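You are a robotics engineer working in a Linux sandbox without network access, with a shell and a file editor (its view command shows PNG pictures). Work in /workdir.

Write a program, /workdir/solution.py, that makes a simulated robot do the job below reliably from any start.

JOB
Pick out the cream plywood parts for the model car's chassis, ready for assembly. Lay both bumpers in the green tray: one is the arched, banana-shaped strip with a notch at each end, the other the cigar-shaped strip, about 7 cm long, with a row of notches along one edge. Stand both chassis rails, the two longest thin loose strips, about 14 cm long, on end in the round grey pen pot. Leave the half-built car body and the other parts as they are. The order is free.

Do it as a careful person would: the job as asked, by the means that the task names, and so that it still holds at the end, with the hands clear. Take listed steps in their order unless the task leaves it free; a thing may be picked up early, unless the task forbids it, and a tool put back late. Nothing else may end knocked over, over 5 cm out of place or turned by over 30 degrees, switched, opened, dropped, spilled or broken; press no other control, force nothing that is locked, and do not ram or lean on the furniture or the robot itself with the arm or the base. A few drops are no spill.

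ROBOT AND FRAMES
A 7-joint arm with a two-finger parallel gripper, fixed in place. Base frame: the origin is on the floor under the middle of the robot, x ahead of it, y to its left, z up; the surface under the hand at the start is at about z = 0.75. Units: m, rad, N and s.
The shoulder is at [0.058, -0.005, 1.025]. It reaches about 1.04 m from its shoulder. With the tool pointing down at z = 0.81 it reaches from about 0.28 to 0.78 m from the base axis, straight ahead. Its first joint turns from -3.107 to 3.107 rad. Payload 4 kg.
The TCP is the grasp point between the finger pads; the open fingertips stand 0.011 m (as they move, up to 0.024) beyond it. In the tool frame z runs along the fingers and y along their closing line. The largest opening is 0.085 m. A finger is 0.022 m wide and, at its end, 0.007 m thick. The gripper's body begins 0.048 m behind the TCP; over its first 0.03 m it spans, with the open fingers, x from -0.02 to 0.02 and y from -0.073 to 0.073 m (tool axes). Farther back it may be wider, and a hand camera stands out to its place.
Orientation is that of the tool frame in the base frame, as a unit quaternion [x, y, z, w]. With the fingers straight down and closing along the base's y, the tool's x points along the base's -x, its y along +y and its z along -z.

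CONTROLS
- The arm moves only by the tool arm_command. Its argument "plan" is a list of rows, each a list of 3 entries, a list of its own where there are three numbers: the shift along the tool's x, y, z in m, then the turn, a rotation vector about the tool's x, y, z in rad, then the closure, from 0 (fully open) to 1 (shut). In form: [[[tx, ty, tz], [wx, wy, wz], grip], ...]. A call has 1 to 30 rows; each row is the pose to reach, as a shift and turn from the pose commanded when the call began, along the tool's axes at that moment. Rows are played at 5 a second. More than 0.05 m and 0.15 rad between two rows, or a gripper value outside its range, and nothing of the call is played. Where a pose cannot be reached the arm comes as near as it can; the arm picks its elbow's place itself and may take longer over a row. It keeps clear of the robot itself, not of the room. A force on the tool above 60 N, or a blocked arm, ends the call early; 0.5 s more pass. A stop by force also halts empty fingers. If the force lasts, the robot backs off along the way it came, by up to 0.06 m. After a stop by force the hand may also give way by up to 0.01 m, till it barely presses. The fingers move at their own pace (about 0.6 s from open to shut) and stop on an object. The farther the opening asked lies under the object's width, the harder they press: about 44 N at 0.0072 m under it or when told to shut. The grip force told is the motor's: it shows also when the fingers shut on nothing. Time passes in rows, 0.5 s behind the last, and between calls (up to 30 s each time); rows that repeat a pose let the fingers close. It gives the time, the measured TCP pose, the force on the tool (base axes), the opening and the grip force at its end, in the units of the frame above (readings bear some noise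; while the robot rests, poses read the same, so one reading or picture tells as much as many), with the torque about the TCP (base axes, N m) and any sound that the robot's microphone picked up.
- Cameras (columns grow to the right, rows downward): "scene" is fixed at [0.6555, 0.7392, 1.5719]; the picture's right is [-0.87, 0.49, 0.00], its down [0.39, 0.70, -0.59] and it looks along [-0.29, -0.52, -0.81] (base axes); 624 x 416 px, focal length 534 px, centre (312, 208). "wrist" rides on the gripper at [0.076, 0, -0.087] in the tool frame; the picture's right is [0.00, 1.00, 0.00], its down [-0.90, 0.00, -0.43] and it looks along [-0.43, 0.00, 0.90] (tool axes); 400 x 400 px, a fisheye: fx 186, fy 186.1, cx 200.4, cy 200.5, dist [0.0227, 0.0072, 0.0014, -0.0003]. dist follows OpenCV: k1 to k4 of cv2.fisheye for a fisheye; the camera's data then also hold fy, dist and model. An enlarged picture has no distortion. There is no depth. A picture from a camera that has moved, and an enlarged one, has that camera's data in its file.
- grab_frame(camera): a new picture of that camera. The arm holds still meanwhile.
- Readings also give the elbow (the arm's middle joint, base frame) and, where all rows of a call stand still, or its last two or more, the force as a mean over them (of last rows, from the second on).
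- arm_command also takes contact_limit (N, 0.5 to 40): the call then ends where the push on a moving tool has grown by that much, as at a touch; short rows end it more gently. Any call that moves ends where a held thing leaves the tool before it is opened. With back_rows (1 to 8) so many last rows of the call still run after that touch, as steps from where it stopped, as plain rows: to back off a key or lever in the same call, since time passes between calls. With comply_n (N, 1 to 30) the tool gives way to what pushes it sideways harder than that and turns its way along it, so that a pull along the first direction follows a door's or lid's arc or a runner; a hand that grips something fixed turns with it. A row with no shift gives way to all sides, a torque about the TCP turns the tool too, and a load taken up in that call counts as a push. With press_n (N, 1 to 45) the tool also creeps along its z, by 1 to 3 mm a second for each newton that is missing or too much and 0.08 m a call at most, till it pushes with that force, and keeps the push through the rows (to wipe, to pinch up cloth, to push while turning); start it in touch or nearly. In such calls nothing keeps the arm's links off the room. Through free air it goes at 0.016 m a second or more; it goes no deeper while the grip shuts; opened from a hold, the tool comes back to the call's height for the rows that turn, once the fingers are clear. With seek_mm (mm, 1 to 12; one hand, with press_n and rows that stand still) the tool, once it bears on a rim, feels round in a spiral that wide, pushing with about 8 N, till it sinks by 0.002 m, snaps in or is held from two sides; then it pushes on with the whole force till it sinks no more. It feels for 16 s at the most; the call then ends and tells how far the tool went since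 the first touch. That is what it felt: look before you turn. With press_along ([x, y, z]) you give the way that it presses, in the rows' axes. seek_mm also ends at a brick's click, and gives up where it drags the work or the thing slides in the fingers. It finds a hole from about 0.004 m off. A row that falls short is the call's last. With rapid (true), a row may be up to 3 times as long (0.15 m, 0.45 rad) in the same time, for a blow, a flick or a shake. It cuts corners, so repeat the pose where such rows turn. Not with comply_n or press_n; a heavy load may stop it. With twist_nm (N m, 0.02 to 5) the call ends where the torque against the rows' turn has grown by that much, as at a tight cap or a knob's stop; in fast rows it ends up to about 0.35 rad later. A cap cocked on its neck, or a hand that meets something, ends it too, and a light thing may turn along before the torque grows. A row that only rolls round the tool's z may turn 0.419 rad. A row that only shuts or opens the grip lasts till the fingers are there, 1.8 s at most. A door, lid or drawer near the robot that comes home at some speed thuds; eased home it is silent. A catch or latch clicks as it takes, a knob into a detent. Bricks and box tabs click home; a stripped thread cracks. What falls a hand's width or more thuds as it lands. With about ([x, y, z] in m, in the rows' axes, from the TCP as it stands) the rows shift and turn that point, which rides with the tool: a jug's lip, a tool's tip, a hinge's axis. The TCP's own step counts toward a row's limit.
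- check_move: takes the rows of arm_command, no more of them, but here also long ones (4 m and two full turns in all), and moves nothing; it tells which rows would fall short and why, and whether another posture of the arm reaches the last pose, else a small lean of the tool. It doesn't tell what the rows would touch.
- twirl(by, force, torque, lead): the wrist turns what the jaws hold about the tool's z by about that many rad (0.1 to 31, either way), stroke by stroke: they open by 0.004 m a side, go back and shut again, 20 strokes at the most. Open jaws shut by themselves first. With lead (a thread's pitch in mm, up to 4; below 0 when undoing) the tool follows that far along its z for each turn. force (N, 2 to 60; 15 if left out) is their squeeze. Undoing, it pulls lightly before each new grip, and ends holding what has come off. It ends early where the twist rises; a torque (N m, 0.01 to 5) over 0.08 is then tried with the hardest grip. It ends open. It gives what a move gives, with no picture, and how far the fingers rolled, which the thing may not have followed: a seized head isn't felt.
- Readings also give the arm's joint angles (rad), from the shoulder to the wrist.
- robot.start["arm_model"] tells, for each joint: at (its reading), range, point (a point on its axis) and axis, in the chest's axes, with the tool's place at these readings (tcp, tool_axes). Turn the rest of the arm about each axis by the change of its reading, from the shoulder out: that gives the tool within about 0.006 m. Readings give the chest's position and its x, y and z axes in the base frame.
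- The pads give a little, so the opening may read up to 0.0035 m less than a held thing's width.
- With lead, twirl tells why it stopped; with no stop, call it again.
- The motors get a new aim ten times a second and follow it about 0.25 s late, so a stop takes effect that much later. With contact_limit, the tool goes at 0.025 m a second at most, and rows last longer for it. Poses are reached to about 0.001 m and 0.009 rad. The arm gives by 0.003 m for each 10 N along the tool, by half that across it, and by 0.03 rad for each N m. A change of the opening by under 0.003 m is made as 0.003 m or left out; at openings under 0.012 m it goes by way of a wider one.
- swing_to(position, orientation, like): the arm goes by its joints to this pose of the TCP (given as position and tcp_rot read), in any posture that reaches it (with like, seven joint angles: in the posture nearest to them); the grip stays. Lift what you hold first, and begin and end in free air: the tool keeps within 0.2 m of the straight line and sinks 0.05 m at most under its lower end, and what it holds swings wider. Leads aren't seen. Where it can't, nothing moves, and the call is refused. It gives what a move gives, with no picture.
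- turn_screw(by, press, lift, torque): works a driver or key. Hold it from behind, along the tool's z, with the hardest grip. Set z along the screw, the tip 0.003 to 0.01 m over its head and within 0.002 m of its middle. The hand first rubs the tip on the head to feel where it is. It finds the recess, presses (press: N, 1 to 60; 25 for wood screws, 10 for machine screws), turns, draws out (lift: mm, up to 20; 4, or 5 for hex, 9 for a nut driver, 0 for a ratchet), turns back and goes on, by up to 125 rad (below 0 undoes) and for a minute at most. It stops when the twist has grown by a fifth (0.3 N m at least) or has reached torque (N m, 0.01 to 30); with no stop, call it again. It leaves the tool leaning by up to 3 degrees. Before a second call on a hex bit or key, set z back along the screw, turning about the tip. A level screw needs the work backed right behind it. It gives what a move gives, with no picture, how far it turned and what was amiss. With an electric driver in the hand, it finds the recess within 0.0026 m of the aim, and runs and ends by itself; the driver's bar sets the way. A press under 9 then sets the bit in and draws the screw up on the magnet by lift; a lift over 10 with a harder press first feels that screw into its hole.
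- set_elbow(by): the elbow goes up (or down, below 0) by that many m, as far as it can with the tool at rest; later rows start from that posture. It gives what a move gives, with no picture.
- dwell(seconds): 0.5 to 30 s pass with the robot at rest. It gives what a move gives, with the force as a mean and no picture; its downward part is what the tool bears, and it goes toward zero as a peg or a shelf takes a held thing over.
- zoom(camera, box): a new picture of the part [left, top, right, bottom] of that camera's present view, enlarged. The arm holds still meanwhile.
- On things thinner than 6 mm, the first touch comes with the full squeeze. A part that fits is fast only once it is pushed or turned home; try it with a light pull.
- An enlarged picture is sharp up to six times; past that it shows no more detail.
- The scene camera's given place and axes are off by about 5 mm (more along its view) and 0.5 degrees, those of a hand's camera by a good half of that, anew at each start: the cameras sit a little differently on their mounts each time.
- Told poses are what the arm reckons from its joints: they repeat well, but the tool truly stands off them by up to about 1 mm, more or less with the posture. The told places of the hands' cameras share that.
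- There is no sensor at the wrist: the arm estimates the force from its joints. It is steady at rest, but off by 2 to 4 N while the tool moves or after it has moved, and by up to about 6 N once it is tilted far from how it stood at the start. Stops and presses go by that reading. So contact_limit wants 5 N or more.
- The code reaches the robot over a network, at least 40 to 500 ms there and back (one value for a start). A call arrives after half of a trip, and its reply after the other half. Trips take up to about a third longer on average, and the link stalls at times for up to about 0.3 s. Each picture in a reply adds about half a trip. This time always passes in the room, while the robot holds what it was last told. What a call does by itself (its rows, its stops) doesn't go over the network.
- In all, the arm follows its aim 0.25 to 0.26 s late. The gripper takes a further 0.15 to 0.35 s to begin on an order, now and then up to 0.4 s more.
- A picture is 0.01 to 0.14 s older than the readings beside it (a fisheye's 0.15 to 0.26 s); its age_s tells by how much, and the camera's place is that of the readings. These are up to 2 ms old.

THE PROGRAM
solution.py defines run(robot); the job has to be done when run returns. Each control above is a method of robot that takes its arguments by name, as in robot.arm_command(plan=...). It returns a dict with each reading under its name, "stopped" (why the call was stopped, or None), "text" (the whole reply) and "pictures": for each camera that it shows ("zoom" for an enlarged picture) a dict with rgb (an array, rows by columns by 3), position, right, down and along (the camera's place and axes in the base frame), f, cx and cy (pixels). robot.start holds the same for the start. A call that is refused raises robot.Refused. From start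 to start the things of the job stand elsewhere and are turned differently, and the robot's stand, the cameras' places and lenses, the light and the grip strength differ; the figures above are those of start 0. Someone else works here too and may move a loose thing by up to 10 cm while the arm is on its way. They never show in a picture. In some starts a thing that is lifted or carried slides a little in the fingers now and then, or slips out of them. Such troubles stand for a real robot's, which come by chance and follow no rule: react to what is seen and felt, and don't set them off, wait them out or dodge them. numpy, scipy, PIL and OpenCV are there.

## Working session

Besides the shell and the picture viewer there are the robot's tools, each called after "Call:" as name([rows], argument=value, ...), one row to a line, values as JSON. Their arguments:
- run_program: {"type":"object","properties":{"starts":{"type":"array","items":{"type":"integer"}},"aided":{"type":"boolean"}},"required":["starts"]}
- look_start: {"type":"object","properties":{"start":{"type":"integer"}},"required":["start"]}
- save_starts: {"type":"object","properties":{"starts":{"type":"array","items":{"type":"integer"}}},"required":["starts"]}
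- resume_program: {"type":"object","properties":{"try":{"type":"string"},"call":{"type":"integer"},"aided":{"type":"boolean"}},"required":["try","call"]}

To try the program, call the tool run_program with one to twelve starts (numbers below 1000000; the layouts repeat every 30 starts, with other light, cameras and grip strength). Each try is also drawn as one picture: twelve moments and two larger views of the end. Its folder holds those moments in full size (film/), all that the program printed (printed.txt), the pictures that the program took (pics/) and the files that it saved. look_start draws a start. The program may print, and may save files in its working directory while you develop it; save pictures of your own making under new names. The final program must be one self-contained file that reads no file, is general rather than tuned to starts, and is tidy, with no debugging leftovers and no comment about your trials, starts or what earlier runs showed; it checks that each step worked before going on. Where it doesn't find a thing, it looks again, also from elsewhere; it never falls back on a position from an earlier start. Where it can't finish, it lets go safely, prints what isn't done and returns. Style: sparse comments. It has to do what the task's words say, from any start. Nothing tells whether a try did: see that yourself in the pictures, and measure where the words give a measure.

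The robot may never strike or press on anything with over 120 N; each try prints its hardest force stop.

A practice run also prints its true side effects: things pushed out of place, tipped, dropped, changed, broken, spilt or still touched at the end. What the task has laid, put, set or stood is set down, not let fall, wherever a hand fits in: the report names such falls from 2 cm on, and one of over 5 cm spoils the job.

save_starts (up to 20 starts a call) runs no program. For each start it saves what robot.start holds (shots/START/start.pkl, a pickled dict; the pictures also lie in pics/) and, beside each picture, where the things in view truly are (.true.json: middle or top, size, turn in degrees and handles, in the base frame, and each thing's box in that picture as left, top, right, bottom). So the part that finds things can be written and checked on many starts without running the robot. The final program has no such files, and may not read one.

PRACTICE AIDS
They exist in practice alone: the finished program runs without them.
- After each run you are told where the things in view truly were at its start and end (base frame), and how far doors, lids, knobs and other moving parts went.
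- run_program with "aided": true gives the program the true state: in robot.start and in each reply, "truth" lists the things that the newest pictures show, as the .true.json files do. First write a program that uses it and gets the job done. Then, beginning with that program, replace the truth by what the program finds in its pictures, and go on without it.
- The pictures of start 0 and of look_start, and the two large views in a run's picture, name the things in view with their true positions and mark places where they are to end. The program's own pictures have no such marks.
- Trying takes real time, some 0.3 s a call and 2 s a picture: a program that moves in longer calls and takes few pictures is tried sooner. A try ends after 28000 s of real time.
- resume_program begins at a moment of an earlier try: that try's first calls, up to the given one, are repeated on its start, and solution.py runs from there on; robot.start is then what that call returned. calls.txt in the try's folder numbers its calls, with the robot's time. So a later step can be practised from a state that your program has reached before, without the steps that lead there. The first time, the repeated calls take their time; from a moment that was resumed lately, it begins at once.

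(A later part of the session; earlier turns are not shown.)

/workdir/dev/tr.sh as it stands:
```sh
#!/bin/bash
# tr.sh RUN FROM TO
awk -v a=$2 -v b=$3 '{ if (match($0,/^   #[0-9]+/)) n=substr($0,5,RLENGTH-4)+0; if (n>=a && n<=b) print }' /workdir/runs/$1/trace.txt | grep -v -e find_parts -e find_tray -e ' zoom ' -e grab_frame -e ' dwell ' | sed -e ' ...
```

```bash
cd /workdir; cat > dev/t16.py <<'EOF'
import pickle,sys,numpy as np
log=pickle.load(open(f'/workdir/runs/{sys.argv[1]}/log.pkl','rb'))
a,b=int(sys.argv[2]),int(sys.argv[3]); keys=sys.argv[4:]
last={}
for i,(n,kw,r) in enumerate(log):
    if not isinstance(r,dict) or 'truth' not in r: continue
    for k,t in enumerate(r['truth']):
        if any(x in t['name'] for x in keys):
            c=np.array(t['centre']); key=t['name']
            s=f"{t['name']} {np.round(c,4).tolist()} yaw={t.get('yaw')} tilt={t.get('tilt')}"
            if a<=i<=b and (key not in last or last[key]!=s): print(i,n,s)
            if i>=a: last[key]=s
EOF
python dev/t16.py 019_start7 50 130 side wind bulk bumper; python - <<'EOF'
import pickle
log=pickle.load(open('/workdir/runs/019_start7/log.pkl','rb'))
for t in log[0][2]['truth']: print(t)
for i in (64,65,66,67,68): print(i, log[i][2]['text'].split('truth')[0][:700])
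EOF
```

```text
50 zoom front bumper [0.602, 0.264, 0.753] yaw=104.0 tilt=0
50 zoom rear bumper [0.535, 0.479, 0.751] yaw=-4.0 tilt=0
50 zoom seat side [0.649, 0.47, 0.751] yaw=-23.0 tilt=0
51 arm_command side panel [0.527, 0.584, 0.807] yaw=63.0 tilt=19
51 arm_command windscreen frame [0.506, 0.603, 0.789] yaw=153.0 tilt=77
51 arm_command bulkhead [0.537, 0.605, 0.78] yaw=153.0 tilt=90
51 arm_command side panel [0.512, 0.591, 0.757] yaw=63.0 tilt=19
52 grab_frame side panel [0.527, 0.584, 0.807] yaw=63.0 tilt=19
52 grab_frame side panel [0.512, 0.591, 0.757] yaw=63.0 tilt=19
53 dwell side panel [0.527, 0.584, 0.807] yaw=63.0 tilt=19
53 dwell side panel [0.512, 0.591, 0.757] yaw=63.0 tilt=19
54 zoom side panel [0.527, 0.584, 0.807] yaw=63.0 tilt=19
54 zoom side panel [0.512, 0.591, 0.757] yaw=63.0 tilt=19
55 check_move side panel [0.527, 0.584, 0.807] yaw=63.0 tilt=19
55 check_move side panel [0.512, 0.591, 0.757] yaw=63.0 tilt=19
56 arm_command side panel [0.527, 0.584, 0.807] yaw=63.0 tilt=19
56 arm_command side panel [0.512, 0.591, 0.757] yaw=63.0 tilt=19
57 arm_command side panel [0.527, 0.584, 0.807] yaw=63.0 tilt=19
57 arm_command side panel [0.512, 0.591, 0.757] yaw=63.0 tilt=19
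58 arm_command side panel [0.527, 0.584, 0.807] yaw=63.0 tilt=19
58 arm_command side panel [0.512, 0.591, 0.757] yaw=63.0 tilt=19
59 grab_frame side panel [0.527, 0.584, 0.807] yaw=63.0 tilt=19
59 grab_frame side panel [0.512, 0.591, 0.757] yaw=63.0 tilt=19
60 arm_command side panel [0.527, 0.584, 0.807] yaw=63.0 tilt=19
60 arm_command side panel [0.512, 0.591, 0.757] yaw=63.0 tilt=19
60 arm_command seat side [0.652, 0.536, 0.751] yaw=-90.0 tilt=0
61 dwell side panel [0.527, 0.584, 0.807] yaw=63.0 tilt=19
61 dwell seat side [0.649, 0.47, 0.751] yaw=-23.0 tilt=0
61 dwell side panel [0.512, 0.591, 0.757] yaw=63.0 tilt=19
61 dwell seat side [0.652, 0.536, 0.751] yaw=-90.0 tilt=0
62 zoom side panel [0.527, 0.584, 0.807] yaw=63.0 tilt=19
62 zoom seat side [0.649, 0.47, 0.751] yaw=-23.0 tilt=0
62 zoom side panel [0.512, 0.591, 0.757] yaw=63.0 tilt=19
62 zoom seat side [0.652, 0.536, 0.751] yaw=-90.0 tilt=0
63 arm_command side panel [0.527, 0.584, 0.807] yaw=63.0 tilt=19
63 arm_command seat side [0.649, 0.47, 0.751] yaw=-23.0 tilt=0
63 arm_command side panel [0.512, 0.591, 0.757] yaw=63.0 tilt=19
63 arm_command seat side [0.652, 0.536, 0.751] yaw=-90.0 tilt=0
64 arm_command seat side [0.649, 0.47, 0.751] yaw=-23.0 tilt=0
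64 arm_command side panel [0.527, 0.584, 0.807] yaw=63.0 tilt=19
64 arm_command side panel [0.512, 0.591, 0.757] yaw=63.0 tilt=19
64 arm_command seat side [0.652, 0.536, 0.751] yaw=-90.0 tilt=0
65 arm_command seat side [0.649, 0.47, 0.751] yaw=-23.0 tilt=0
65 arm_command side panel [0.527, 0.584, 0.807] yaw=63.0 tilt=19
65 arm_command side panel [0.512, 0.591, 0.757] yaw=63.0 tilt=19
65 arm_command seat side [0.652, 0.536, 0.751] yaw=-90.0 tilt=0
66 arm_command rear bumper [0.536, 0.479, 0.751] yaw=-5.0 tilt=0
66 arm_command seat side [0.649, 0.47, 0.751] yaw=-23.0 tilt=0
66 arm_command side panel [0.527, 0.584, 0.807] yaw=63.0 tilt=19
66 arm_command side panel [0.512, 0.591, 0.757] yaw=63.0 tilt=19
66 arm_command seat side [0.652, 0.536, 0.751] yaw=-90.0 tilt=0
67 arm_command seat side [0.649, 0.47, 0.751] yaw=-23.0 tilt=0
67 arm_command side panel [0.527, 0.584, 0.807] yaw=63.0 tilt=19
67 arm_command side panel [0.512, 0.591, 0.757] yaw=63.0 tilt=19
67 arm_command seat side [0.652, 0.536, 0.751] yaw=-90.0 tilt=0
68 arm_command rear bumper [0.526, 0.528, 0.753] yaw=-115.0 tilt=3
68 arm_command side panel [0.527, 0.584, 0.807] yaw=63.0 tilt=19
68 arm_command seat side [0.649, 0.47, 0.751] yaw=-23.0 tilt=0
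68 arm_command side panel [0.512, 0.591, 0.757] yaw=63.0 tilt=19
68 arm_command seat side [0.652, 0.536, 0.751] yaw=-90.0 tilt=0
69 arm_command side panel [0.527, 0.584, 0.807] yaw=63.0 tilt=19
69 arm_command seat side [0.649, 0.47, 0.751] yaw=-23.0 tilt=0
69 arm_command side panel [0.512, 0.591, 0.757] yaw=63.0 tilt=19
70 arm_command side panel [0.527, 0.584, 0.807] yaw=63.0 tilt=19
70 arm_command side panel [0.512, 0.591, 0.757] yaw=63.0 tilt=19
71 grab_frame side panel [0.527, 0.584, 0.807] yaw=63.0 tilt=19
71 grab_frame side panel [0.512, 0.591, 0.757] yaw=63.0 tilt=19
72 dwell side panel [0.527, 0.584, 0.807] yaw=63.0 tilt=19
72 dwell side panel [0.512, 0.591, 0.757] yaw=63.0 tilt=19
73 zoom side panel [0.527, 0.584, 0.807] yaw=63.0 tilt=19
73 zoom side panel [0.512, 0.591, 0.757] yaw=63.0 tilt=19
74 arm_command side panel [0.527, 0.584, 0.807] yaw=63.0 tilt=19
74 arm_command side panel [0.512, 0.591, 0.757] yaw=63.0 tilt=19
75 grab_frame side panel [0.527, 0.584, 0.807] yaw=63.0 tilt=19
75 grab_frame side panel [0.512, 0.591, 0.757] yaw=63.0 tilt=19
76 dwell side panel [0.527, 0.584, 0.807] yaw=63.0 tilt=19
76 dwell side panel [0.512, 0.591, 0.757] yaw=63.0 tilt=19
77 zoom side panel [0.527, 0.584, 0.807] yaw=63.0 tilt=19
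77 zoom side panel [0.512, 0.591, 0.757] yaw=63.0 tilt=19
78 check_move side panel [0.527, 0.584, 0.807] yaw=63.0 tilt=19
78 check_move side panel [0.512, 0.591, 0.757] yaw=63.0 tilt=19
79 arm_command side panel [0.527, 0.584, 0.807] yaw=63.0 tilt=19
79 arm_command side panel [0.512, 0.591, 0.757] yaw=63.0 tilt=19
80 arm_command side panel [0.527, 0.584, 0.807] yaw=63.0 tilt=19
80 arm_command side panel [0.512, 0.591, 0.757] yaw=63.0 tilt=19
80 arm_command seat side [0.652, 0.536, 0.751] yaw=-90.0 tilt=0
81 grab_frame side panel [0.527, 0.584, 0.807] yaw=63.0 tilt=19
81 grab_frame side panel [0.512, 0.591, 0.757] yaw=63.0 tilt=19
82 arm_command side panel [0.528, 0.582, 0.807] yaw=61.0 tilt=19
82 arm_command windscreen frame [0.508, 0.602, 0.789] yaw=151.0 tilt=77
82 arm_command bulkhead [0.539, 0.602, 0.78] yaw=151.0 tilt=90
82 arm_command side panel [0.513, 0.59, 0.757] yaw=61.0 tilt=19
83 dwell side panel [0.528, 0.582, 0.807] yaw=61.0 tilt=19
83 dwell side panel [0.513, 0.59, 0.757] yaw=61.0 tilt=19
84 zoom side panel [0.528, 0.582, 0.807] yaw=61.0 tilt=19
84 zoom side panel [0.513, 0.59, 0.757] yaw=61.0 tilt=19
84 zoom seat side [0.649, 0.47, 0.751] yaw=-23.0 tilt=0
85 arm_command side panel [0.528, 0.582, 0.807] yaw=61.0 tilt=19
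85 arm_command side panel [0.513, 0.59, 0.757] yaw=61.0 tilt=19
85 arm_command seat side [0.652, 0.536, 0.751] yaw=-90.0 tilt=0
85 arm_command seat side [0.649, 0.47, 0.751] yaw=-23.0 tilt=0
86 arm_command side panel [0.528, 0.582, 0.807] yaw=61.0 tilt=19
86 arm_command side panel [0.513, 0.59, 0.757] yaw=61.0 tilt=19
86 arm_command seat side [0.652, 0.536, 0.751] yaw=-90.0 tilt=0
87 grab_frame side panel [0.528, 0.582, 0.807] yaw=61.0 tilt=19
87 grab_frame side panel [0.513, 0.59, 0.757] yaw=61.0 tilt=19
87 grab_frame seat side [0.649, 0.47, 0.751] yaw=-23.0 tilt=0
87 grab_frame seat side [0.652, 0.536, 0.751] yaw=-90.0 tilt=0
88 dwell side panel [0.528, 0.582, 0.807] yaw=61.0 tilt=19
88 dwell side panel [0.513, 0.59, 0.757] yaw=61.0 tilt=19
88 dwell seat side [0.649, 0.47, 0.751] yaw=-23.0 tilt=0
88 dwell seat side [0.652, 0.536, 0.751] yaw=-90.0 tilt=0
89 zoom side panel [0.528, 0.582, 0.807] yaw=61.0 tilt=19
89 zoom side panel [0.513, 0.59, 0.757] yaw=61.0 tilt=19
89 zoom seat side [0.649, 0.47, 0.751] yaw=-23.0 tilt=0
89 zoom seat side [0.652, 0.536, 0.751] yaw=-90.0 tilt=0
90 dwell side panel [0.528, 0.582, 0.807] yaw=61.0 tilt=19
90 dwell side panel [0.513, 0.59, 0.757] yaw=61.0 tilt=19
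90 dwell seat side [0.649, 0.47, 0.751] yaw=-23.0 tilt=0
90 dwell seat side [0.652, 0.536, 0.751] yaw=-90.0 tilt=0
91 zoom side panel [0.528, 0.582, 0.807] yaw=61.0 tilt=19
91 zoom side panel [0.513, 0.59, 0.757] yaw=61.0 tilt=19
92 check_move side panel [0.528, 0.582, 0.807] yaw=61.0 tilt=19
92 check_move side panel [0.513, 0.59, 0.757] yaw=61.0 tilt=19
93 arm_command side panel [0.528, 0.582, 0.807] yaw=61.0 tilt=19
93 arm_command side panel [0.513, 0.59, 0.757] yaw=61.0 tilt=19
94 arm_command side panel [0.528, 0.582, 0.807] yaw=61.0 tilt=19
94 arm_command side panel [0.513, 0.59, 0.757] yaw=61.0 tilt=19
95 grab_frame side panel [0.528, 0.582, 0.807] yaw=61.0 tilt=19
95 grab_frame side panel [0.513, 0.59, 0.757] yaw=61.0 tilt=19
96 arm_command side panel [0.528, 0.582, 0.807] yaw=61.0 tilt=19
96 arm_command side panel [0.513, 0.59, 0.757] yaw=61.0 tilt=19
97 dwell side panel [0.528, 0.582, 0.807] yaw=61.0 tilt=19
97 dwell side panel [0.513, 0.59, 0.757] yaw=61.0 tilt=19
98 zoom side panel [0.528, 0.582, 0.807] yaw=61.0 tilt=19
98 zoom side panel [0.513, 0.59, 0.757] yaw=61.0 tilt=19
98 zoom seat side [0.649, 0.47, 0.751] yaw=-23.0 tilt=0
99 arm_command side panel [0.528, 0.582, 0.807] yaw=61.0 tilt=19
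99 arm_command side panel [0.513, 0.59, 0.757] yaw=61.0 tilt=19
99 arm_command seat side [0.652, 0.536, 0.751] yaw=-90.0 tilt=0
99 arm_command seat side [0.649, 0.47, 0.751] yaw=-23.0 tilt=0
100 arm_command side panel [0.525, 0.575, 0.804] yaw=58.0 tilt=21
100 arm_command side panel [0.513, 0.589, 0.756] yaw=60.0 tilt=14
100 arm_command windscreen frame [0.508, 0.598, 0.787] yaw=132.0 tilt=72
100 arm_command seat side [0.652, 0.536, 0.751] yaw=-90.0 tilt=0
100 arm_command seat side [0.649, 0.47, 0.751] yaw=-23.0 tilt=0
101 arm_command side panel [0.525, 0.576, 0.803] yaw=56.0 tilt=25
101 arm_command side panel [0.513, 0.589, 0.756] yaw=60.0 tilt=14
101 arm_command seat side [0.652, 0.536, 0.751] yaw=-90.0 tilt=0
101 arm_command seat side [0.649, 0.47, 0.751] yaw=-23.0 tilt=0
102 arm_command rear bumper [0.528, 0.526, 0.753] yaw=-116.0 tilt=3
102 arm_command side panel [0.525, 0.576, 0.803] yaw=55.0 tilt=25
102 arm_command side panel [0.513, 0.589, 0.756] yaw=60.0 tilt=14
102 arm_command windscreen frame [0.508, 0.599, 0.787] yaw=132.0 tilt=72
102 arm_command seat side [0.652, 0.536, 0.751] yaw=-90.0 tilt=0
102 arm_command seat side [0.649, 0.47, 0.751] yaw=-23.0 tilt=0
103 arm_command rear bumper [0.527, 0.527, 0.753] yaw=-116.0 tilt=3
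103 arm_command side panel [0.525, 0.576, 0.803] yaw=55.0 tilt=25
103 arm_command side panel [0.513, 0.589, 0.756] yaw=60.0 tilt=14
103 arm_command seat side [0.652, 0.536, 0.751] yaw=-90.0 tilt=0
103 arm_command seat side [0.649, 0.47, 0.751] yaw=-23.0 tilt=0
104 arm_command rear bumper [0.528, 0.527, 0.783] yaw=-116.0 tilt=3
104 arm_command side panel [0.525, 0.576, 0.803] yaw=55.0 tilt=25
104 arm_command side panel [0.513, 0.589, 0.756] yaw=60.0 tilt=14
104 arm_command seat side [0.652, 0.536, 0.751] yaw=-90.0 tilt=0
104 arm_command seat side [0.649, 0.47, 0.751] yaw=-23.0 tilt=0
105 dwell rear bumper [0.527, 0.527, 0.782] yaw=-116.0 tilt=3
105 dwell side panel [0.525, 0.576, 0.803] yaw=55.0 tilt=25
105 dwell side panel [0.513, 0.589, 0.756] yaw=60.0 tilt=14
105 dwell seat side [0.652, 0.536, 0.751] yaw=-90.0 tilt=0
105 dwell seat side [0.649, 0.47, 0.751] yaw=-23.0 tilt=0
106 zoom side panel [0.525, 0.576, 0.803] yaw=55.0 tilt=25
106 zoom side panel [0.513, 0.589, 0.756] yaw=60.0 tilt=14
106 zoom seat side [0.652, 0.536, 0.751] yaw=-90.0 tilt=0
106 zoom seat side [0.649, 0.47, 0.751] yaw=-23.0 tilt=0
107 check_move side panel [0.525, 0.576, 0.803] yaw=55.0 tilt=25
107 check_move side panel [0.513, 0.589, 0.756] yaw=60.0 tilt=14
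107 check_move seat side [0.652, 0.536, 0.751] yaw=-90.0 tilt=0
107 check_move seat side [0.649, 0.47, 0.751] yaw=-23.0 tilt=0
108 arm_command rear bumper [0.645, 0.291, 0.787] yaw=142.0 tilt=26
112 arm_command rear bumper [0.641, 0.288, 0.787] yaw=142.0 tilt=26
113 arm_command front bumper [0.605, 0.264, 0.753] yaw=103.0 tilt=0
113 arm_command rear bumper [0.642, 0.288, 0.779] yaw=141.0 tilt=22
114 arm_command rear bumper [0.642, 0.288, 0.786] yaw=141.0 tilt=22
115 check_move rear bumper [0.641, 0.288, 0.787] yaw=141.0 tilt=22
116 arm_command rear bumper [0.614, 0.284, 0.794] yaw=52.0 tilt=12
119 grab_frame seat side [0.652, 0.536, 0.751] yaw=-90.0 tilt=0
120 arm_command rear bumper [0.62, 0.283, 0.793] yaw=52.0 tilt=12
120 arm_command seat side [0.649, 0.47, 0.751] yaw=-23.0 tilt=0
120 arm_command seat side [0.652, 0.536, 0.751] yaw=-90.0 tilt=0
121 arm_command rear bumper [0.62, 0.283, 0.769] yaw=52.0 tilt=12
121 arm_command seat side [0.649, 0.47, 0.751] yaw=-23.0 tilt=0
121 arm_command seat side [0.652, 0.536, 0.751] yaw=-90.0 tilt=0
122 arm_command rear bumper [0.62, 0.283, 0.763] yaw=52.0 tilt=12
122 arm_command seat side [0.649, 0.47, 0.751] yaw=-23.0 tilt=0
122 arm_command seat side [0.652, 0.536, 0.751] yaw=-90.0 tilt=0
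123 arm_command rear bumper [0.621, 0.284, 0.755] yaw=53.0 tilt=4
123 arm_command seat side [0.649, 0.47, 0.751] yaw=-23.0 tilt=0
123 arm_command seat side [0.652, 0.536, 0.751] yaw=-90.0 tilt=0
124 arm_command seat side [0.649, 0.47, 0.751] yaw=-23.0 tilt=0
124 arm_command seat side [0.652, 0.536, 0.751] yaw=-90.0 tilt=0
125 arm_command seat side [0.649, 0.47, 0.751] yaw=-23.0 tilt=0
125 arm_command seat side [0.652, 0.536, 0.751] yaw=-90.0 tilt=0
126 arm_command seat side [0.649, 0.47, 0.751] yaw=-23.0 tilt=0
126 arm_command side panel [0.529, 0.568, 0.803] yaw=61.0 tilt=25
{'name': 'front bumper', 'centre': [0.542, 0.439, 0.751], 'size': [0.071, 0.016, 0.003], 'yaw': 33.0, 'tilt': 0, 'foot_top_z': [0.75, 0.753]}
{'name': 'parts tray', 'top': [0.617, 0.285, 0.751], 'size': [0.124, 0.084], 'yaw': -128.0}
{'name': 'rear bumper', 'centre': [0.535, 0.479, 0.751], 'size': [0.063, 0.021, 0.003], 'yaw': -4.0, 'tilt': 0, 'foot_top_z': [0.75, 0.753]}
{'name': 'chassis rail', 'centre': [0.421, 0.29, 0.751], 'size': [0.137, 0.013, 0.003], 'yaw': -160.0, 'tilt': 0, 'foot_top_z': [0.75, 0.753]}
{'name': 'pen pot', 'centre': [0.264, 0.613, 0.799], 'size': [0.08, 0.08, 0.098], 'yaw': -58.0, 'tilt': 0, 'foot_top_z': [0.75, 0.848]}
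{'name': 'chassis rail', 'centre': [0.088, 0.464, 0.751], 'size': [0.137, 0.013, 0.003], 'yaw': -129.0, 'tilt': 0, 'foot_top_z': [0.75, 0.753]}
{'name': 'side panel', 'centre': [0.527, 0.584, 0.807], 'size': [0.155, 0.037, 0.003], 'yaw': 63.0, 'tilt': 19, 'foot_top_z': [0.8, 0.815]}
{'name': 'parts tray', 'centre': [0.617, 0.285, 0.758], 'size': [0.13, 0.09, 0.016], 'yaw': -128.0, 'tilt': 0, 'foot_top_z': [0.75, 0.766]}
{'name': 'windscreen frame', 'centre': [0.506, 0.603, 0.789], 'size': [0.072, 0.039, 0.003], 'yaw': 153.0, 'tilt': 77, 'foot_top_z': [0.75, 0.828]}
64 t: 143.6
position: [0.5481, 0.4809, 0.7796]
tcp_rot: [0.139, 0.987, 0.009, -0.08]
ft_force: [0.8, 0.5, 0.8]
wrist_torque: [-0.15, -0.01, -0.02]
finger_gap: 0.0272
grasp_force: 0.1
joint angles: [0.67, 1.292, -0.23, 0.478, 0.086, 1.468, 2.107]
elbow: [0.38, 0.2459, 1.1419]
joints allow a turn about the tool's z of: [5.411, -1.047]
chest position: [-0.0001, -0.0, 1.0248]
chest axes: [[1.0, 0.0, 0.0], [0.0, 1.0, 0.0], [0.0, 0.0, 1.0]]
65 t: 146.7
position: [0.5481, 0.4808, 0.7754]
tcp_rot: [0.139, 0.987, 0.01, -0.08]
ft_force: [1.3, -1.2, 1.9]
wrist_torque: [0.09, 0.2, -0.08]
finger_gap: 0.0221
grasp_force: 0.1
joint angles: [0.668, 1.293, -0.232, 0.489, 0.087, 1.452, 2.107]
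elbow: [0.381, 0.246, 1.1421]
joints allow a turn about the tool's z of: [5.411, -1.047]
chest position: [-0.0001, -0.0, 1.0248]
chest axes: [[1.0, 0.0, 0.0], [0.0, 1.0, 0.0], [0.0, 0.0, 1.0]]
stopped in row 10: the force on the tool changed by as much as was asked; the commanded pose now lies on the row's line, as far along as the tool got
66 t: 148.6
position: [0.5487, 0.4803, 0.7754]
tcp_rot: [0.139, 0.987, 0.011, -0.079]
ft_force: [0.7, 0.0, 3.3]
mean force: [0.87, -0.15, 2.44]
wrist_torque: [-0.14, 0.13, -0.06]
finger_gap: 0.0163
grasp_force: 17.3
joint angles: [0.667, 1.293, -0.232, 0.487, 0.087, 1.454, 2.107]
elbow: [0.3809, 0.246, 1.1408]
joints allow a turn about the tool's z of: [5.411, -1.047]
chest position: [-0.0001, -0.0, 1.0248]
chest axes: [[1.0, 0.0, 0.0], [0.0, 1.0, 0.0], [0.0, 0.0, 1.0]]
67 t: 150.1
position: [0.5487, 0.4803, 0.7754]
tcp_rot: [0.139, 0.987, 0.011, -0.079]
ft_force: [0.7, 0.2, 3.3]
mean force: [0.71, 0.03, 3.47]
wrist_torque: [-0.13, 0.14, -0.06]
finger_gap: 0.0163
grasp_force: 35.7
joint angles: [0.667, 1.293, -0.23, 0.489, 0.087, 1.454, 2.107]
elbow: [0.3809, 0.246, 1.1408]
joints allow a turn about the tool's z of: [5.411, -1.047]
chest position: [-0.0001, -0.0, 1.0248]
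chest axes: [[1.0, 0.0, 0.0001], [0.0, 1.0, 0.0], [-0.0001, 0.0, 1.0]]
68 t: 151.7
position: [0.5482, 0.4806, 0.805]
tcp_rot: [0.139, 0.987, 0.012, -0.078]
ft_force: [1.0, 0.3, 0.1]
wrist_torque: [-0.15, 0.08, -0.1]
finger_gap: 0.0013
grasp_force: 1.2
joint angles: [0.67, 1.262, -0.234, 0.464, 0.086, 1.504, 2.103]
elbow: [0.377, 0.244, 1.1539]
joints allow a turn about the tool's z of: [5.236, -1.047]
chest position: [-0.0001, -0.0, 1.0248]
chest axes: [[1.0, 0.0, 0.0], [0.0, 1.0, 0.0], [0.0, 0.0, 1.0]]
stopped in row 4: the held thing left the tool; the commanded pose is now the measured one
```

```bash
cd /workdir; dev/tr.sh 019_start26 15 160 190 | grep -v find_pot; python dev/t16.py 019_start26 15 160 bumper | awk '{k=$3 $4; v=$5 $6 $7 $8 $9; if (l[k]!=v) print; l[k]=v}'
```

```text
   #17 rows=15 t=58.3 p=[0.2149, 0.6167, 0.9546] gap=0.0265 g=0.0 q=[1.48, 0.89, 0.44, 0.8, -0.33, 1.5, 0.07]  
   #19 rows=11 t=62.8 p=[0.5193, 0.4127, 0.9551] gap=0.0265 g=0.0 q=[0.95, 0.85, 0.56, 0.91, -0.41, 1.48, 0.16]  
 find -> [<cigar- c=[0.578, 0.4765, 0.753] yaw=34.5 pitch=0.0 s=0.967>, view] (5.9s)
   #23 check every row is in reach
 choose_grasp -> Grasp(along=-0.021, facing=1, tilt=(0.5061454830783556)) (0.4s)
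   #24 rows=1 t=73.7 p=[0.5195, 0.4123, 0.9551] gap=0.0216 g=0.0 q=[0.95, 0.85, 0.56, 0.92, -0.41, 1.47, 0.16]  
   #25 rows=8 t=76.3 p=[0.5573, 0.4609, 0.8866] gap=0.0216 g=0.0 q=[1.06, 0.75, 0.49, 1.5, -0.56, 0.5, 0.3]  
   #27 rows=4 t=79.7 p=[0.5567, 0.461, 0.8068] gap=0.0216 g=0.1 q=[0.98, 0.86, 0.35, 1.55, -0.62, 0.31, 0.37]  
 confirm -> <cigar- c=[0.5782, 0.4764, 0.753] yaw=34.4 pitch=0.0 s=0.965> (0.2s)
   #30 rows=1 t=83.1 p=[0.5567, 0.461, 0.8068] gap=0.0216 g=0.0 q=[0.98, 0.86, 0.35, 1.56, -0.62, 0.31, 0.37]  
   #31 rows=6 t=85.2 p=[0.5572, 0.4609, 0.7813] gap=0.0216 g=0.0 q=[0.96, 0.9, 0.3, 1.56, -0.63, 0.25, 0.39]  
   #32 rows=11 t=88.2 p=[0.5567, 0.4603, 0.7765] gap=0.0216 g=0.3 q=[0.95, 0.9, 0.29, 1.56, -0.63, 0.24, 0.39] STOP 10: the force on the tool changed by as much as was asked; the commanded p
 touch -> -0.0000 (0.0s)
   #33 rows=1 t=89.9 p=[0.5563, 0.4613, 0.7796] gap=0.0072 g=1.7 q=[0.95, 0.9, 0.29, 1.56, -0.63, 0.24, 0.39]  
   #34 rows=1 t=91.8 p=[0.5563, 0.4612, 0.7796] gap=0.0176 g=0.1 q=[0.96, 0.9, 0.3, 1.56, -0.63, 0.24, 0.39]  
>> cigar-shaped bumper: the fingers missed it
   #35 rows=7 t=94.0 p=[0.5564, 0.4609, 0.9552] gap=0.0176 g=0.1 q=[1.1, 0.67, 0.57, 1.42, -0.49, 0.67, 0.22]  
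   #36 rows=6 t=96.1 p=[0.5188, 0.427, 0.9553] gap=0.0176 g=0.1 q=[0.95, 0.87, 0.54, 0.87, -0.4, 1.48, 0.14]  
 find -> [<cigar- c=[0.5842, 0.4734, 0.753] yaw=26.7 pitch=0.0 s=0.967>, view] (7.2s)
   #40 check every row is in reach
 choose_grasp -> Grasp(along=0.0, facing=-1, tilt=(-0.24434609527920614)) (1.6s)
   #41 rows=1 t=109.2 p=[0.519, 0.427, 0.9553] gap=0.0248 g=0.0 q=[0.95, 0.87, 0.54, 0.87, -0.4, 1.48, 0.14]  
   #42 rows=24 t=114.8 p=[0.5704, 0.4631, 0.9557] gap=0.0248 g=0.0 q=[0.86, 0.93, 0.19, 0.7, -0.01, 1.39, 2.3]  
   #43 rows=8 t=117.3 p=[0.5834, 0.4716, 0.8866] gap=0.0248 g=0.2 q=[0.78, 0.91, 0.04, 0.98, 0.03, 1.02, 2.87]  
   #45 rows=4 t=120.4 p=[0.5832, 0.4713, 0.8059] gap=0.0248 g=0.0 q=[0.78, 1.0, 0.06, 1.07, 0.02, 0.84, 2.87]  
 confirm -> <cigar- c=[0.5806, 0.4695, 0.753] yaw=26.7 pitch=0.0 s=0.972> (0.1s)
   #48 rows=1 t=123.8 p=[0.5794, 0.4675, 0.8055] gap=0.0248 g=0.1 q=[0.78, 0.98, 0.06, 1.09, 0.02, 0.83, 2.87]  
   #49 rows=6 t=125.8 p=[0.58, 0.4678, 0.781] gap=0.0248 g=0.1 q=[0.78, 1.02, 0.05, 1.1, 0.03, 0.78, 2.86]  
   #50 rows=11 t=128.7 p=[0.5799, 0.4682, 0.7762] gap=0.0248 g=0.0 q=[0.78, 1.02, 0.05, 1.1, 0.03, 0.78, 2.86] STOP 10: the force on the tool changed by as much as was asked; the commanded p
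 touch -> 0.0002 (0.0s)
   #51 rows=1 t=130.4 p=[0.5796, 0.4683, 0.7766] gap=0.016 g=20.3 q=[0.78, 1.02, 0.05, 1.11, 0.03, 0.77, 2.86]  
   #52 rows=1 t=132.0 p=[0.5794, 0.4683, 0.7766] gap=0.016 g=34.8 q=[0.78, 1.02, 0.05, 1.1, 0.03, 0.78, 2.86]  
   #53 rows=4 t=133.7 p=[0.5797, 0.467, 0.806] gap=0.016 g=34.6 q=[0.78, 0.98, 0.04, 1.09, 0.04, 0.83, 2.86]  
 fit_held -> <cigar- c=[0.581, 0.4671, 0.7828] yaw=28.6 pitch=0.1 s=1.000> (0.5s)
 route -> [<Pose [0.5796, 0.4689, 0.8062] [208.7, -14.0, 0.0]>, <Pose [0.6151, 0.2949, 0.8079] [131.1, -13.9, 0.0]>, <Pose [0.6151, 0.2949, 0.8079] [131.1, -13.9, 0.0]>] (0.1s)
   #56 check every row is in reach
   #57 rows=16 t=141.1 p=[0.615, 0.2934, 0.8073] gap=0.016 g=35.1 q=[0.82, 0.99, 0.48, 1.16, -0.18, 1.02, 1.83]  
 fit_held -> <cigar- c=[0.6159, 0.2912, 0.784] yaw=-49.4 pitch=0.4 s=0.998> (0.8s)
   #61 rows=1 t=146.5 p=[0.6132, 0.2942, 0.8079] gap=0.016 g=34.9 q=[0.83, 0.98, 0.48, 1.16, -0.18, 1.02, 1.83]  
   #62 rows=5 t=148.5 p=[0.6133, 0.2944, 0.7835] gap=0.0 g=0.1 q=[0.82, 1.02, 0.47, 1.18, -0.19, 0.97, 1.82] STOP 5: the held thing left the tool; the commanded pose is now the measured one 
>> cigar-shaped bumper: the part slipped out of the fingers
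   #63 rows=6 t=150.6 p=[0.613, 0.294, 0.9557] gap=0.0 g=0.0 q=[0.81, 0.83, 0.49, 0.96, -0.12, 1.35, 1.84]  
   #64 rows=19 t=155.2 p=[0.5445, 0.2624, 0.955] gap=0.0 g=0.1 q=[0.92, 0.74, 0.84, 1.27, -0.53, 1.36, 0.34]  
 find -> [<cigar- c=[0.6168, 0.2856, 0.753] yaw=-46.0 pitch=0.0 s=0.964>, view] (8.5s)
   #68 rows=3 t=167.9 p=[0.5446, 0.2614, 1.0054] gap=0.0 g=0.0 q=[0.9, 0.7, 0.84, 1.16, -0.5, 1.48, 0.3]  
   #69 swing_to rows=0 t=171.2 p=[0.5749, 0.2669, 1.0049] gap=0.0 g=0.1 q=[0.48, 0.69, 0.0, 0.99, -0.0, 1.46, -0.04]  
   #70 rows=2 t=172.4 p=[0.5749, 0.2671, 0.9549] gap=0.0 g=0.1 q=[0.48, 0.72, 0.0, 1.1, -0.0, 1.32, -0.04]  
   #74 rows=6 t=181.3 p=[0.5161, 0.4492, 0.9558] gap=0.0 g=0.1 q=[0.76, 0.89, -0.05, 0.76, 0.05, 1.49, -0.08]  
 find -> [<banana c=[0.5718, 0.5168, 0.753] yaw=-4.0 pitch=0.0 s=0.975>, view] (6.6s)
   #78 check every row is in reach
 choose_grasp -> Grasp(along=0.012, facing=1, tilt=(0.15707963267948966)) (1.3s)
   #79 rows=1 t=193.8 p=[0.5158, 0.4497, 0.9552] gap=0.0252 g=0.0 q=[0.76, 0.89, -0.06, 0.76, 0.05, 1.49, -0.08]  
   #80 rows=14 t=197.5 p=[0.582, 0.5186, 0.8859] gap=0.0252 g=0.0 q=[0.85, 1.28, 0.17, 0.14, -0.02, 1.65, -1.08]  
   #82 rows=4 t=200.8 p=[0.5821, 0.5185, 0.8053] gap=0.0252 g=0.1 q=[0.87, 1.27, 0.16, 0.43, -0.02, 1.38, -1.1]  
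 confirm -> <banana c=[0.5728, 0.5137, 0.753] yaw=-3.9 pitch=0.0 s=0.978> (0.2s)
   #85 rows=1 t=204.3 p=[0.5829, 0.516, 0.805] gap=0.0252 g=0.1 q=[0.87, 1.26, 0.16, 0.44, -0.02, 1.37, -1.1]  
   #86 rows=6 t=206.4 p=[0.5831, 0.5158, 0.7801] gap=0.0252 g=0.0 q=[0.87, 1.28, 0.16, 0.48, -0.02, 1.32, -1.1]  
   #87 rows=11 t=209.5 p=[0.5831, 0.5159, 0.7757] gap=0.0252 g=0.0 q=[0.87, 1.29, 0.16, 0.48, -0.02, 1.31, -1.1] STOP 11: the force on the tool changed by as much as was asked; the commanded
 touch -> 0.0002 (0.0s)
   #88 rows=1 t=211.2 p=[0.5834, 0.5156, 0.7764] gap=0.0151 g=17.7 q=[0.87, 1.28, 0.16, 0.49, -0.02, 1.3, -1.1]  
   #89 rows=1 t=212.6 p=[0.5834, 0.5157, 0.7764] gap=0.0151 g=35.0 q=[0.87, 1.28, 0.16, 0.49, -0.02, 1.3, -1.1]  
   #90 rows=4 t=214.0 p=[0.5836, 0.5162, 0.7945] gap=0.0 g=0.2 q=[0.87, 1.26, 0.16, 0.47, -0.02, 1.34, -1.09] STOP 3: the held thing left the tool; the commanded pose is now the measured one
>> banana-shaped bumper: the part slipped out of the fingers
   #91 rows=5 t=215.9 p=[0.5684, 0.5029, 0.955] gap=0.0 g=0.0 q=[0.86, 1.15, 0.16, 0.22, -0.01, 1.7, -1.07]  
   #92 rows=11 t=219.1 p=[0.5114, 0.4523, 0.9552] gap=0.0 g=0.0 q=[0.77, 0.89, -0.06, 0.77, 0.05, 1.48, -0.08]  
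 find -> [<banana c=[0.5739, 0.5228, 0.753] yaw=-13.2 pitch=0.0 s=0.975>, view] (7.4s)
   #96 check every row is in reach
 choose_grasp -> Grasp(along=0.012, facing=1, tilt=(0.24434609527920614)) (1.0s)
   #97 rows=1 t=232.1 p=[0.5116, 0.4526, 0.9551] gap=0.0239 g=0.0 q=[0.77, 0.89, -0.06, 0.77, 0.05, 1.48, -0.09]  
   #98 rows=14 t=235.7 p=[0.5853, 0.5217, 0.8868] gap=0.0239 g=0.0 q=[0.9, 1.23, 0.22, 0.28, 0.01, 1.54, -1.17]  
   #100 rows=4 t=239.2 p=[0.5848, 0.5219, 0.8065] gap=0.0239 g=0.0 q=[0.92, 1.25, 0.22, 0.48, 0.02, 1.32, -1.2]  
 confirm -> <banana c=[0.5749, 0.5198, 0.753] yaw=-13.2 pitch=0.0 s=0.975> (0.1s)
   #103 rows=1 t=242.6 p=[0.5864, 0.5194, 0.8066] gap=0.0239 g=0.0 q=[0.92, 1.24, 0.22, 0.5, 0.02, 1.31, -1.19]  
   #104 rows=6 t=244.6 p=[0.5863, 0.5186, 0.781] gap=0.0239 g=0.1 q=[0.92, 1.27, 0.22, 0.53, 0.02, 1.26, -1.2]  
   #105 rows=11 t=247.8 p=[0.5864, 0.5192, 0.7763] gap=0.0239 g=0.6 q=[0.92, 1.27, 0.22, 0.53, 0.02, 1.26, -1.2] STOP 11: the force on the tool changed by as much as was asked; the commanded
 touch -> 0.0002 (0.0s)
   #106 rows=1 t=249.4 p=[0.5863, 0.5193, 0.7767] gap=0.0157 g=17.0 q=[0.92, 1.28, 0.22, 0.52, 0.02, 1.26, -1.2]  
   #107 rows=1 t=250.7 p=[0.5863, 0.5193, 0.7767] gap=0.0157 g=35.1 q=[0.92, 1.28, 0.22, 0.52, 0.02, 1.26, -1.2]  
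   #108 rows=4 t=252.4 p=[0.586, 0.5189, 0.8065] gap=0.0157 g=35.3 q=[0.92, 1.25, 0.22, 0.49, 0.02, 1.32, -1.2]  
 fit_held -> <banana c=[0.5674, 0.521, 0.7791] yaw=-16.6 pitch=9.8 s=0.796> (0.8s)
 route -> [<Pose [0.5862, 0.5194, 0.8063] [-19.2, 14.0, 0.0]>, <Pose [0.6566, 0.3199, 0.8082] [95.8, 4.2, 0.0]>, <Pose [0.6566, 0.3199, 0.8082] [95.8, 4.2, 0.0]>] (0.1s)
   #111 check every row is in reach
   #112 rows=23 t=262.2 p=[0.6562, 0.3191, 0.8075] gap=0.0151 g=34.5 q=[0.34, 1.11, -0.36, 0.82, 0.28, 1.22, 1.07]  
 fit_held -> <banana c=[0.6616, 0.2979, 0.7841] yaw=100.6 pitch=-0.6 s=0.803> (0.7s)
   #116 rows=1 t=267.6 p=[0.6534, 0.3173, 0.8076] gap=0.0151 g=35.2 q=[0.33, 1.1, -0.37, 0.84, 0.28, 1.21, 1.07]  
   #117 rows=5 t=269.4 p=[0.653, 0.317, 0.7835] gap=0.0151 g=34.7 q=[0.33, 1.13, -0.36, 0.87, 0.28, 1.16, 1.07]  
   #118 rows=13 t=272.2 p=[0.6542, 0.3169, 0.7793] gap=0.0151 g=34.8 q=[0.33, 1.14, -0.36, 0.86, 0.28, 1.15, 1.07] STOP 10: the force on the tool changed by as much as was asked; the command
 touch -> 0.0011 (0.0s)
   #119 rows=1 t=273.7 p=[0.6531, 0.3167, 0.7794] gap=0.0236 g=0.0 q=[0.33, 1.14, -0.36, 0.87, 0.28, 1.15, 1.07]  
   #120 rows=3 t=275.1 p=[0.6532, 0.3171, 0.8082] gap=0.0236 g=0.0 q=[0.33, 1.1, -0.36, 0.85, 0.28, 1.2, 1.07]  
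 lay -> True (0.0s)
   #121 rows=6 t=277.2 p=[0.6535, 0.317, 0.9552] gap=0.0236 g=0.0 q=[0.37, 1.01, -0.37, 0.56, 0.25, 1.57, 1.1]  
   #122 rows=13 t=280.6 p=[0.5721, 0.2628, 0.955] gap=0.0236 g=0.0 q=[0.42, 0.71, -0.12, 1.12, 0.08, 1.31, -0.09]  
   #126 rows=6 t=289.3 p=[0.4839, 0.0795, 0.9552] gap=0.0236 g=0.0 q=[0.14, 0.38, -0.05, 1.7, 0.02, 1.06, -0.04]  
 find -> [<chassi c=[0.5628, 0.1024, 0.753] yaw=56.0 pitch=0.0 s=0.969>, view] (6.5s)
   #130 check every row is in reach
 choose_grasp -> Grasp(along=0.0445, facing=-1, tilt=(0.5235987755982988)) (1.7s)
   #131 rows=1 t=301.7 p=[0.484, 0.0795, 0.9552] gap=0.0236 g=0.0 q=[0.15, 0.38, -0.05, 1.69, 0.02, 1.07, -0.04]  
   #132 rows=24 t=307.4 p=[0.5895, 0.1431, 0.9551] gap=0.0236 g=0.0 q=[0.56, 1.04, 0.55, 0.63, -0.1, 1.93, -2.35]  
   #133 rows=2 t=308.7 p=[0.5901, 0.1436, 0.8867] gap=0.0236 g=0.1 q=[0.58, 1.09, 0.54, 0.76, -0.12, 1.77, -2.38]  
   #135 rows=4 t=311.7 p=[0.5896, 0.1434, 0.8063] gap=0.0236 g=0.0 q=[0.59, 1.18, 0.52, 0.84, -0.15, 1.61, -2.41]  
 confirm -> <chassi c=[0.5592, 0.0988, 0.753] yaw=56.0 pitch=0.0 s=0.969> (0.2s)
   #138 rows=1 t=315.1 p=[0.5865, 0.14, 0.8062] gap=0.0236 g=0.1 q=[0.59, 1.16, 0.52, 0.87, -0.14, 1.59, -2.4]  
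   #139 rows=6 t=317.1 p=[0.5865, 0.14, 0.7813] gap=0.0236 g=0.0 q=[0.59, 1.2, 0.52, 0.87, -0.15, 1.55, -2.41]  
   #140 rows=11 t=319.9 p=[0.5864, 0.1399, 0.7764] gap=0.0236 g=0.1 q=[0.59, 1.21, 0.52, 0.88, -0.16, 1.54, -2.42] STOP 9: the force on the tool changed by as much as was asked; the commande
 touch -> 0.0000 (0.0s)
   #141 rows=1 t=321.6 p=[0.5867, 0.1391, 0.7766] gap=0.0128 g=17.6 q=[0.59, 1.2, 0.52, 0.88, -0.16, 1.54, -2.41]  
   #142 rows=1 t=323.1 p=[0.5867, 0.1392, 0.7766] gap=0.0128 g=35.1 q=[0.59, 1.2, 0.52, 0.88, -0.16, 1.54, -2.41]  
   #143 rows=4 t=324.8 p=[0.5863, 0.1388, 0.8065] gap=0.0128 g=35.4 q=[0.59, 1.16, 0.52, 0.87, -0.14, 1.59, -2.4]  
 fit_held -> <chassi c=[0.5591, 0.0977, 0.7833] yaw=56.6 pitch=-0.3 s=0.997> (0.5s)
 route -> [<Pose [0.587, 0.1399, 0.8564] [-124.0, 30.0, 0.0]>, <Pose [0.2233, 0.7424, 1.0157] [-63.5, -28.6, 0.0]>, <Pose [0.2233, 0.7424, 1.0157] [-63.5, -28.6, 0.0]>] (0.1s)
   #146 check every row is in reach
   #147 rows=24 t=333.4 p=[0.3768, 0.4877, 0.9482] gap=0.0 g=14.8 q=[1.13, 0.68, 0.3, 1.21, -0.25, 1.23, -2.37] STOP 20: the held thing left the tool; the commanded pose is now the measured 
>> chassis rail: the part slipped out of the fingers
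   #148 rows=2 t=334.6 p=[0.3767, 0.4875, 0.9551] gap=0.0 g=14.6 q=[1.13, 0.68, 0.3, 1.2, -0.25, 1.24, -2.38]  
   #149 rows=24 t=340.3 p=[0.332, 0.4296, 0.9556] gap=0.0 g=14.6 q=[0.85, 0.56, -0.26, 1.41, 0.14, 1.19, -0.31]  
   #150 rows=1 t=341.4 p=[0.3307, 0.4278, 0.9545] gap=0.0 g=14.9 q=[0.83, 0.56, -0.28, 1.42, 0.16, 1.18, -0.22]  
   #154 rows=4 t=352.0 p=[0.3705, 0.3135, 0.9549] gap=0.0 g=15.3 q=[0.63, 0.41, -0.22, 1.66, 0.1, 1.08, -0.18]  
 find -> [<chassi c=[0.4286, 0.3628, 0.753] yaw=150.6 pitch=0.0 s=0.963>, view] (9.4s)
   #158 check every row is in reach
 choose_grasp -> Grasp(along=-0.057, facing=1, tilt=(0.5235987755982988)) (2.4s)
   #159 rows=1 t=362.1 p=[0.3704, 0.3142, 0.955] gap=0.0248 g=0.1 q=[0.63, 0.41, -0.22, 1.65, 0.1, 1.09, -0.18]  
   #160 rows=22 t=367.3 p=[0.4827, 0.3321, 0.8854] gap=0.0248 g=0.0 q=[0.11, 1.03, -0.77, 1.09, 0.16, 1.42, 1.93]  
15 dwell front bumper [0.577, 0.474, 0.751] yaw=33.0 tilt=0
15 dwell rear bumper [0.571, 0.514, 0.751] yaw=-4.0 tilt=0
33 arm_command front bumper [0.581, 0.474, 0.753] yaw=32.0 tilt=11
34 arm_command front bumper [0.583, 0.471, 0.751] yaw=25.0 tilt=0
51 arm_command front bumper [0.584, 0.47, 0.752] yaw=27.0 tilt=1
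52 arm_command front bumper [0.584, 0.469, 0.752] yaw=27.0 tilt=1
53 arm_command front bumper [0.584, 0.468, 0.781] yaw=27.0 tilt=1
54 dwell front bumper [0.584, 0.469, 0.781] yaw=27.0 tilt=2
57 arm_command front bumper [0.618, 0.289, 0.782] yaw=-51.0 tilt=2
58 dwell front bumper [0.618, 0.289, 0.783] yaw=-51.0 tilt=2
61 arm_command front bumper [0.616, 0.29, 0.783] yaw=-51.0 tilt=2
62 arm_command front bumper [0.615, 0.283, 0.753] yaw=-47.0 tilt=0
88 arm_command rear bumper [0.571, 0.514, 0.752] yaw=-7.0 tilt=1
89 arm_command rear bumper [0.571, 0.515, 0.752] yaw=-8.0 tilt=1
90 arm_command rear bumper [0.573, 0.52, 0.751] yaw=-14.0 tilt=0
106 arm_command rear bumper [0.572, 0.519, 0.751] yaw=-14.0 tilt=0
108 arm_command rear bumper [0.572, 0.519, 0.781] yaw=-14.0 tilt=0
109 dwell rear bumper [0.572, 0.52, 0.781] yaw=-14.0 tilt=0
112 arm_command rear bumper [0.661, 0.303, 0.785] yaw=102.0 tilt=10
116 arm_command rear bumper [0.659, 0.301, 0.785] yaw=102.0 tilt=10
117 arm_command rear bumper [0.658, 0.301, 0.76] yaw=102.0 tilt=10
118 arm_command front bumper [0.616, 0.284, 0.753] yaw=-48.0 tilt=0
118 arm_command rear bumper [0.659, 0.301, 0.755] yaw=102.0 tilt=3
119 arm_command front bumper [0.615, 0.284, 0.753] yaw=-47.0 tilt=0
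119 arm_command rear bumper [0.658, 0.301, 0.753] yaw=101.0 tilt=0
```

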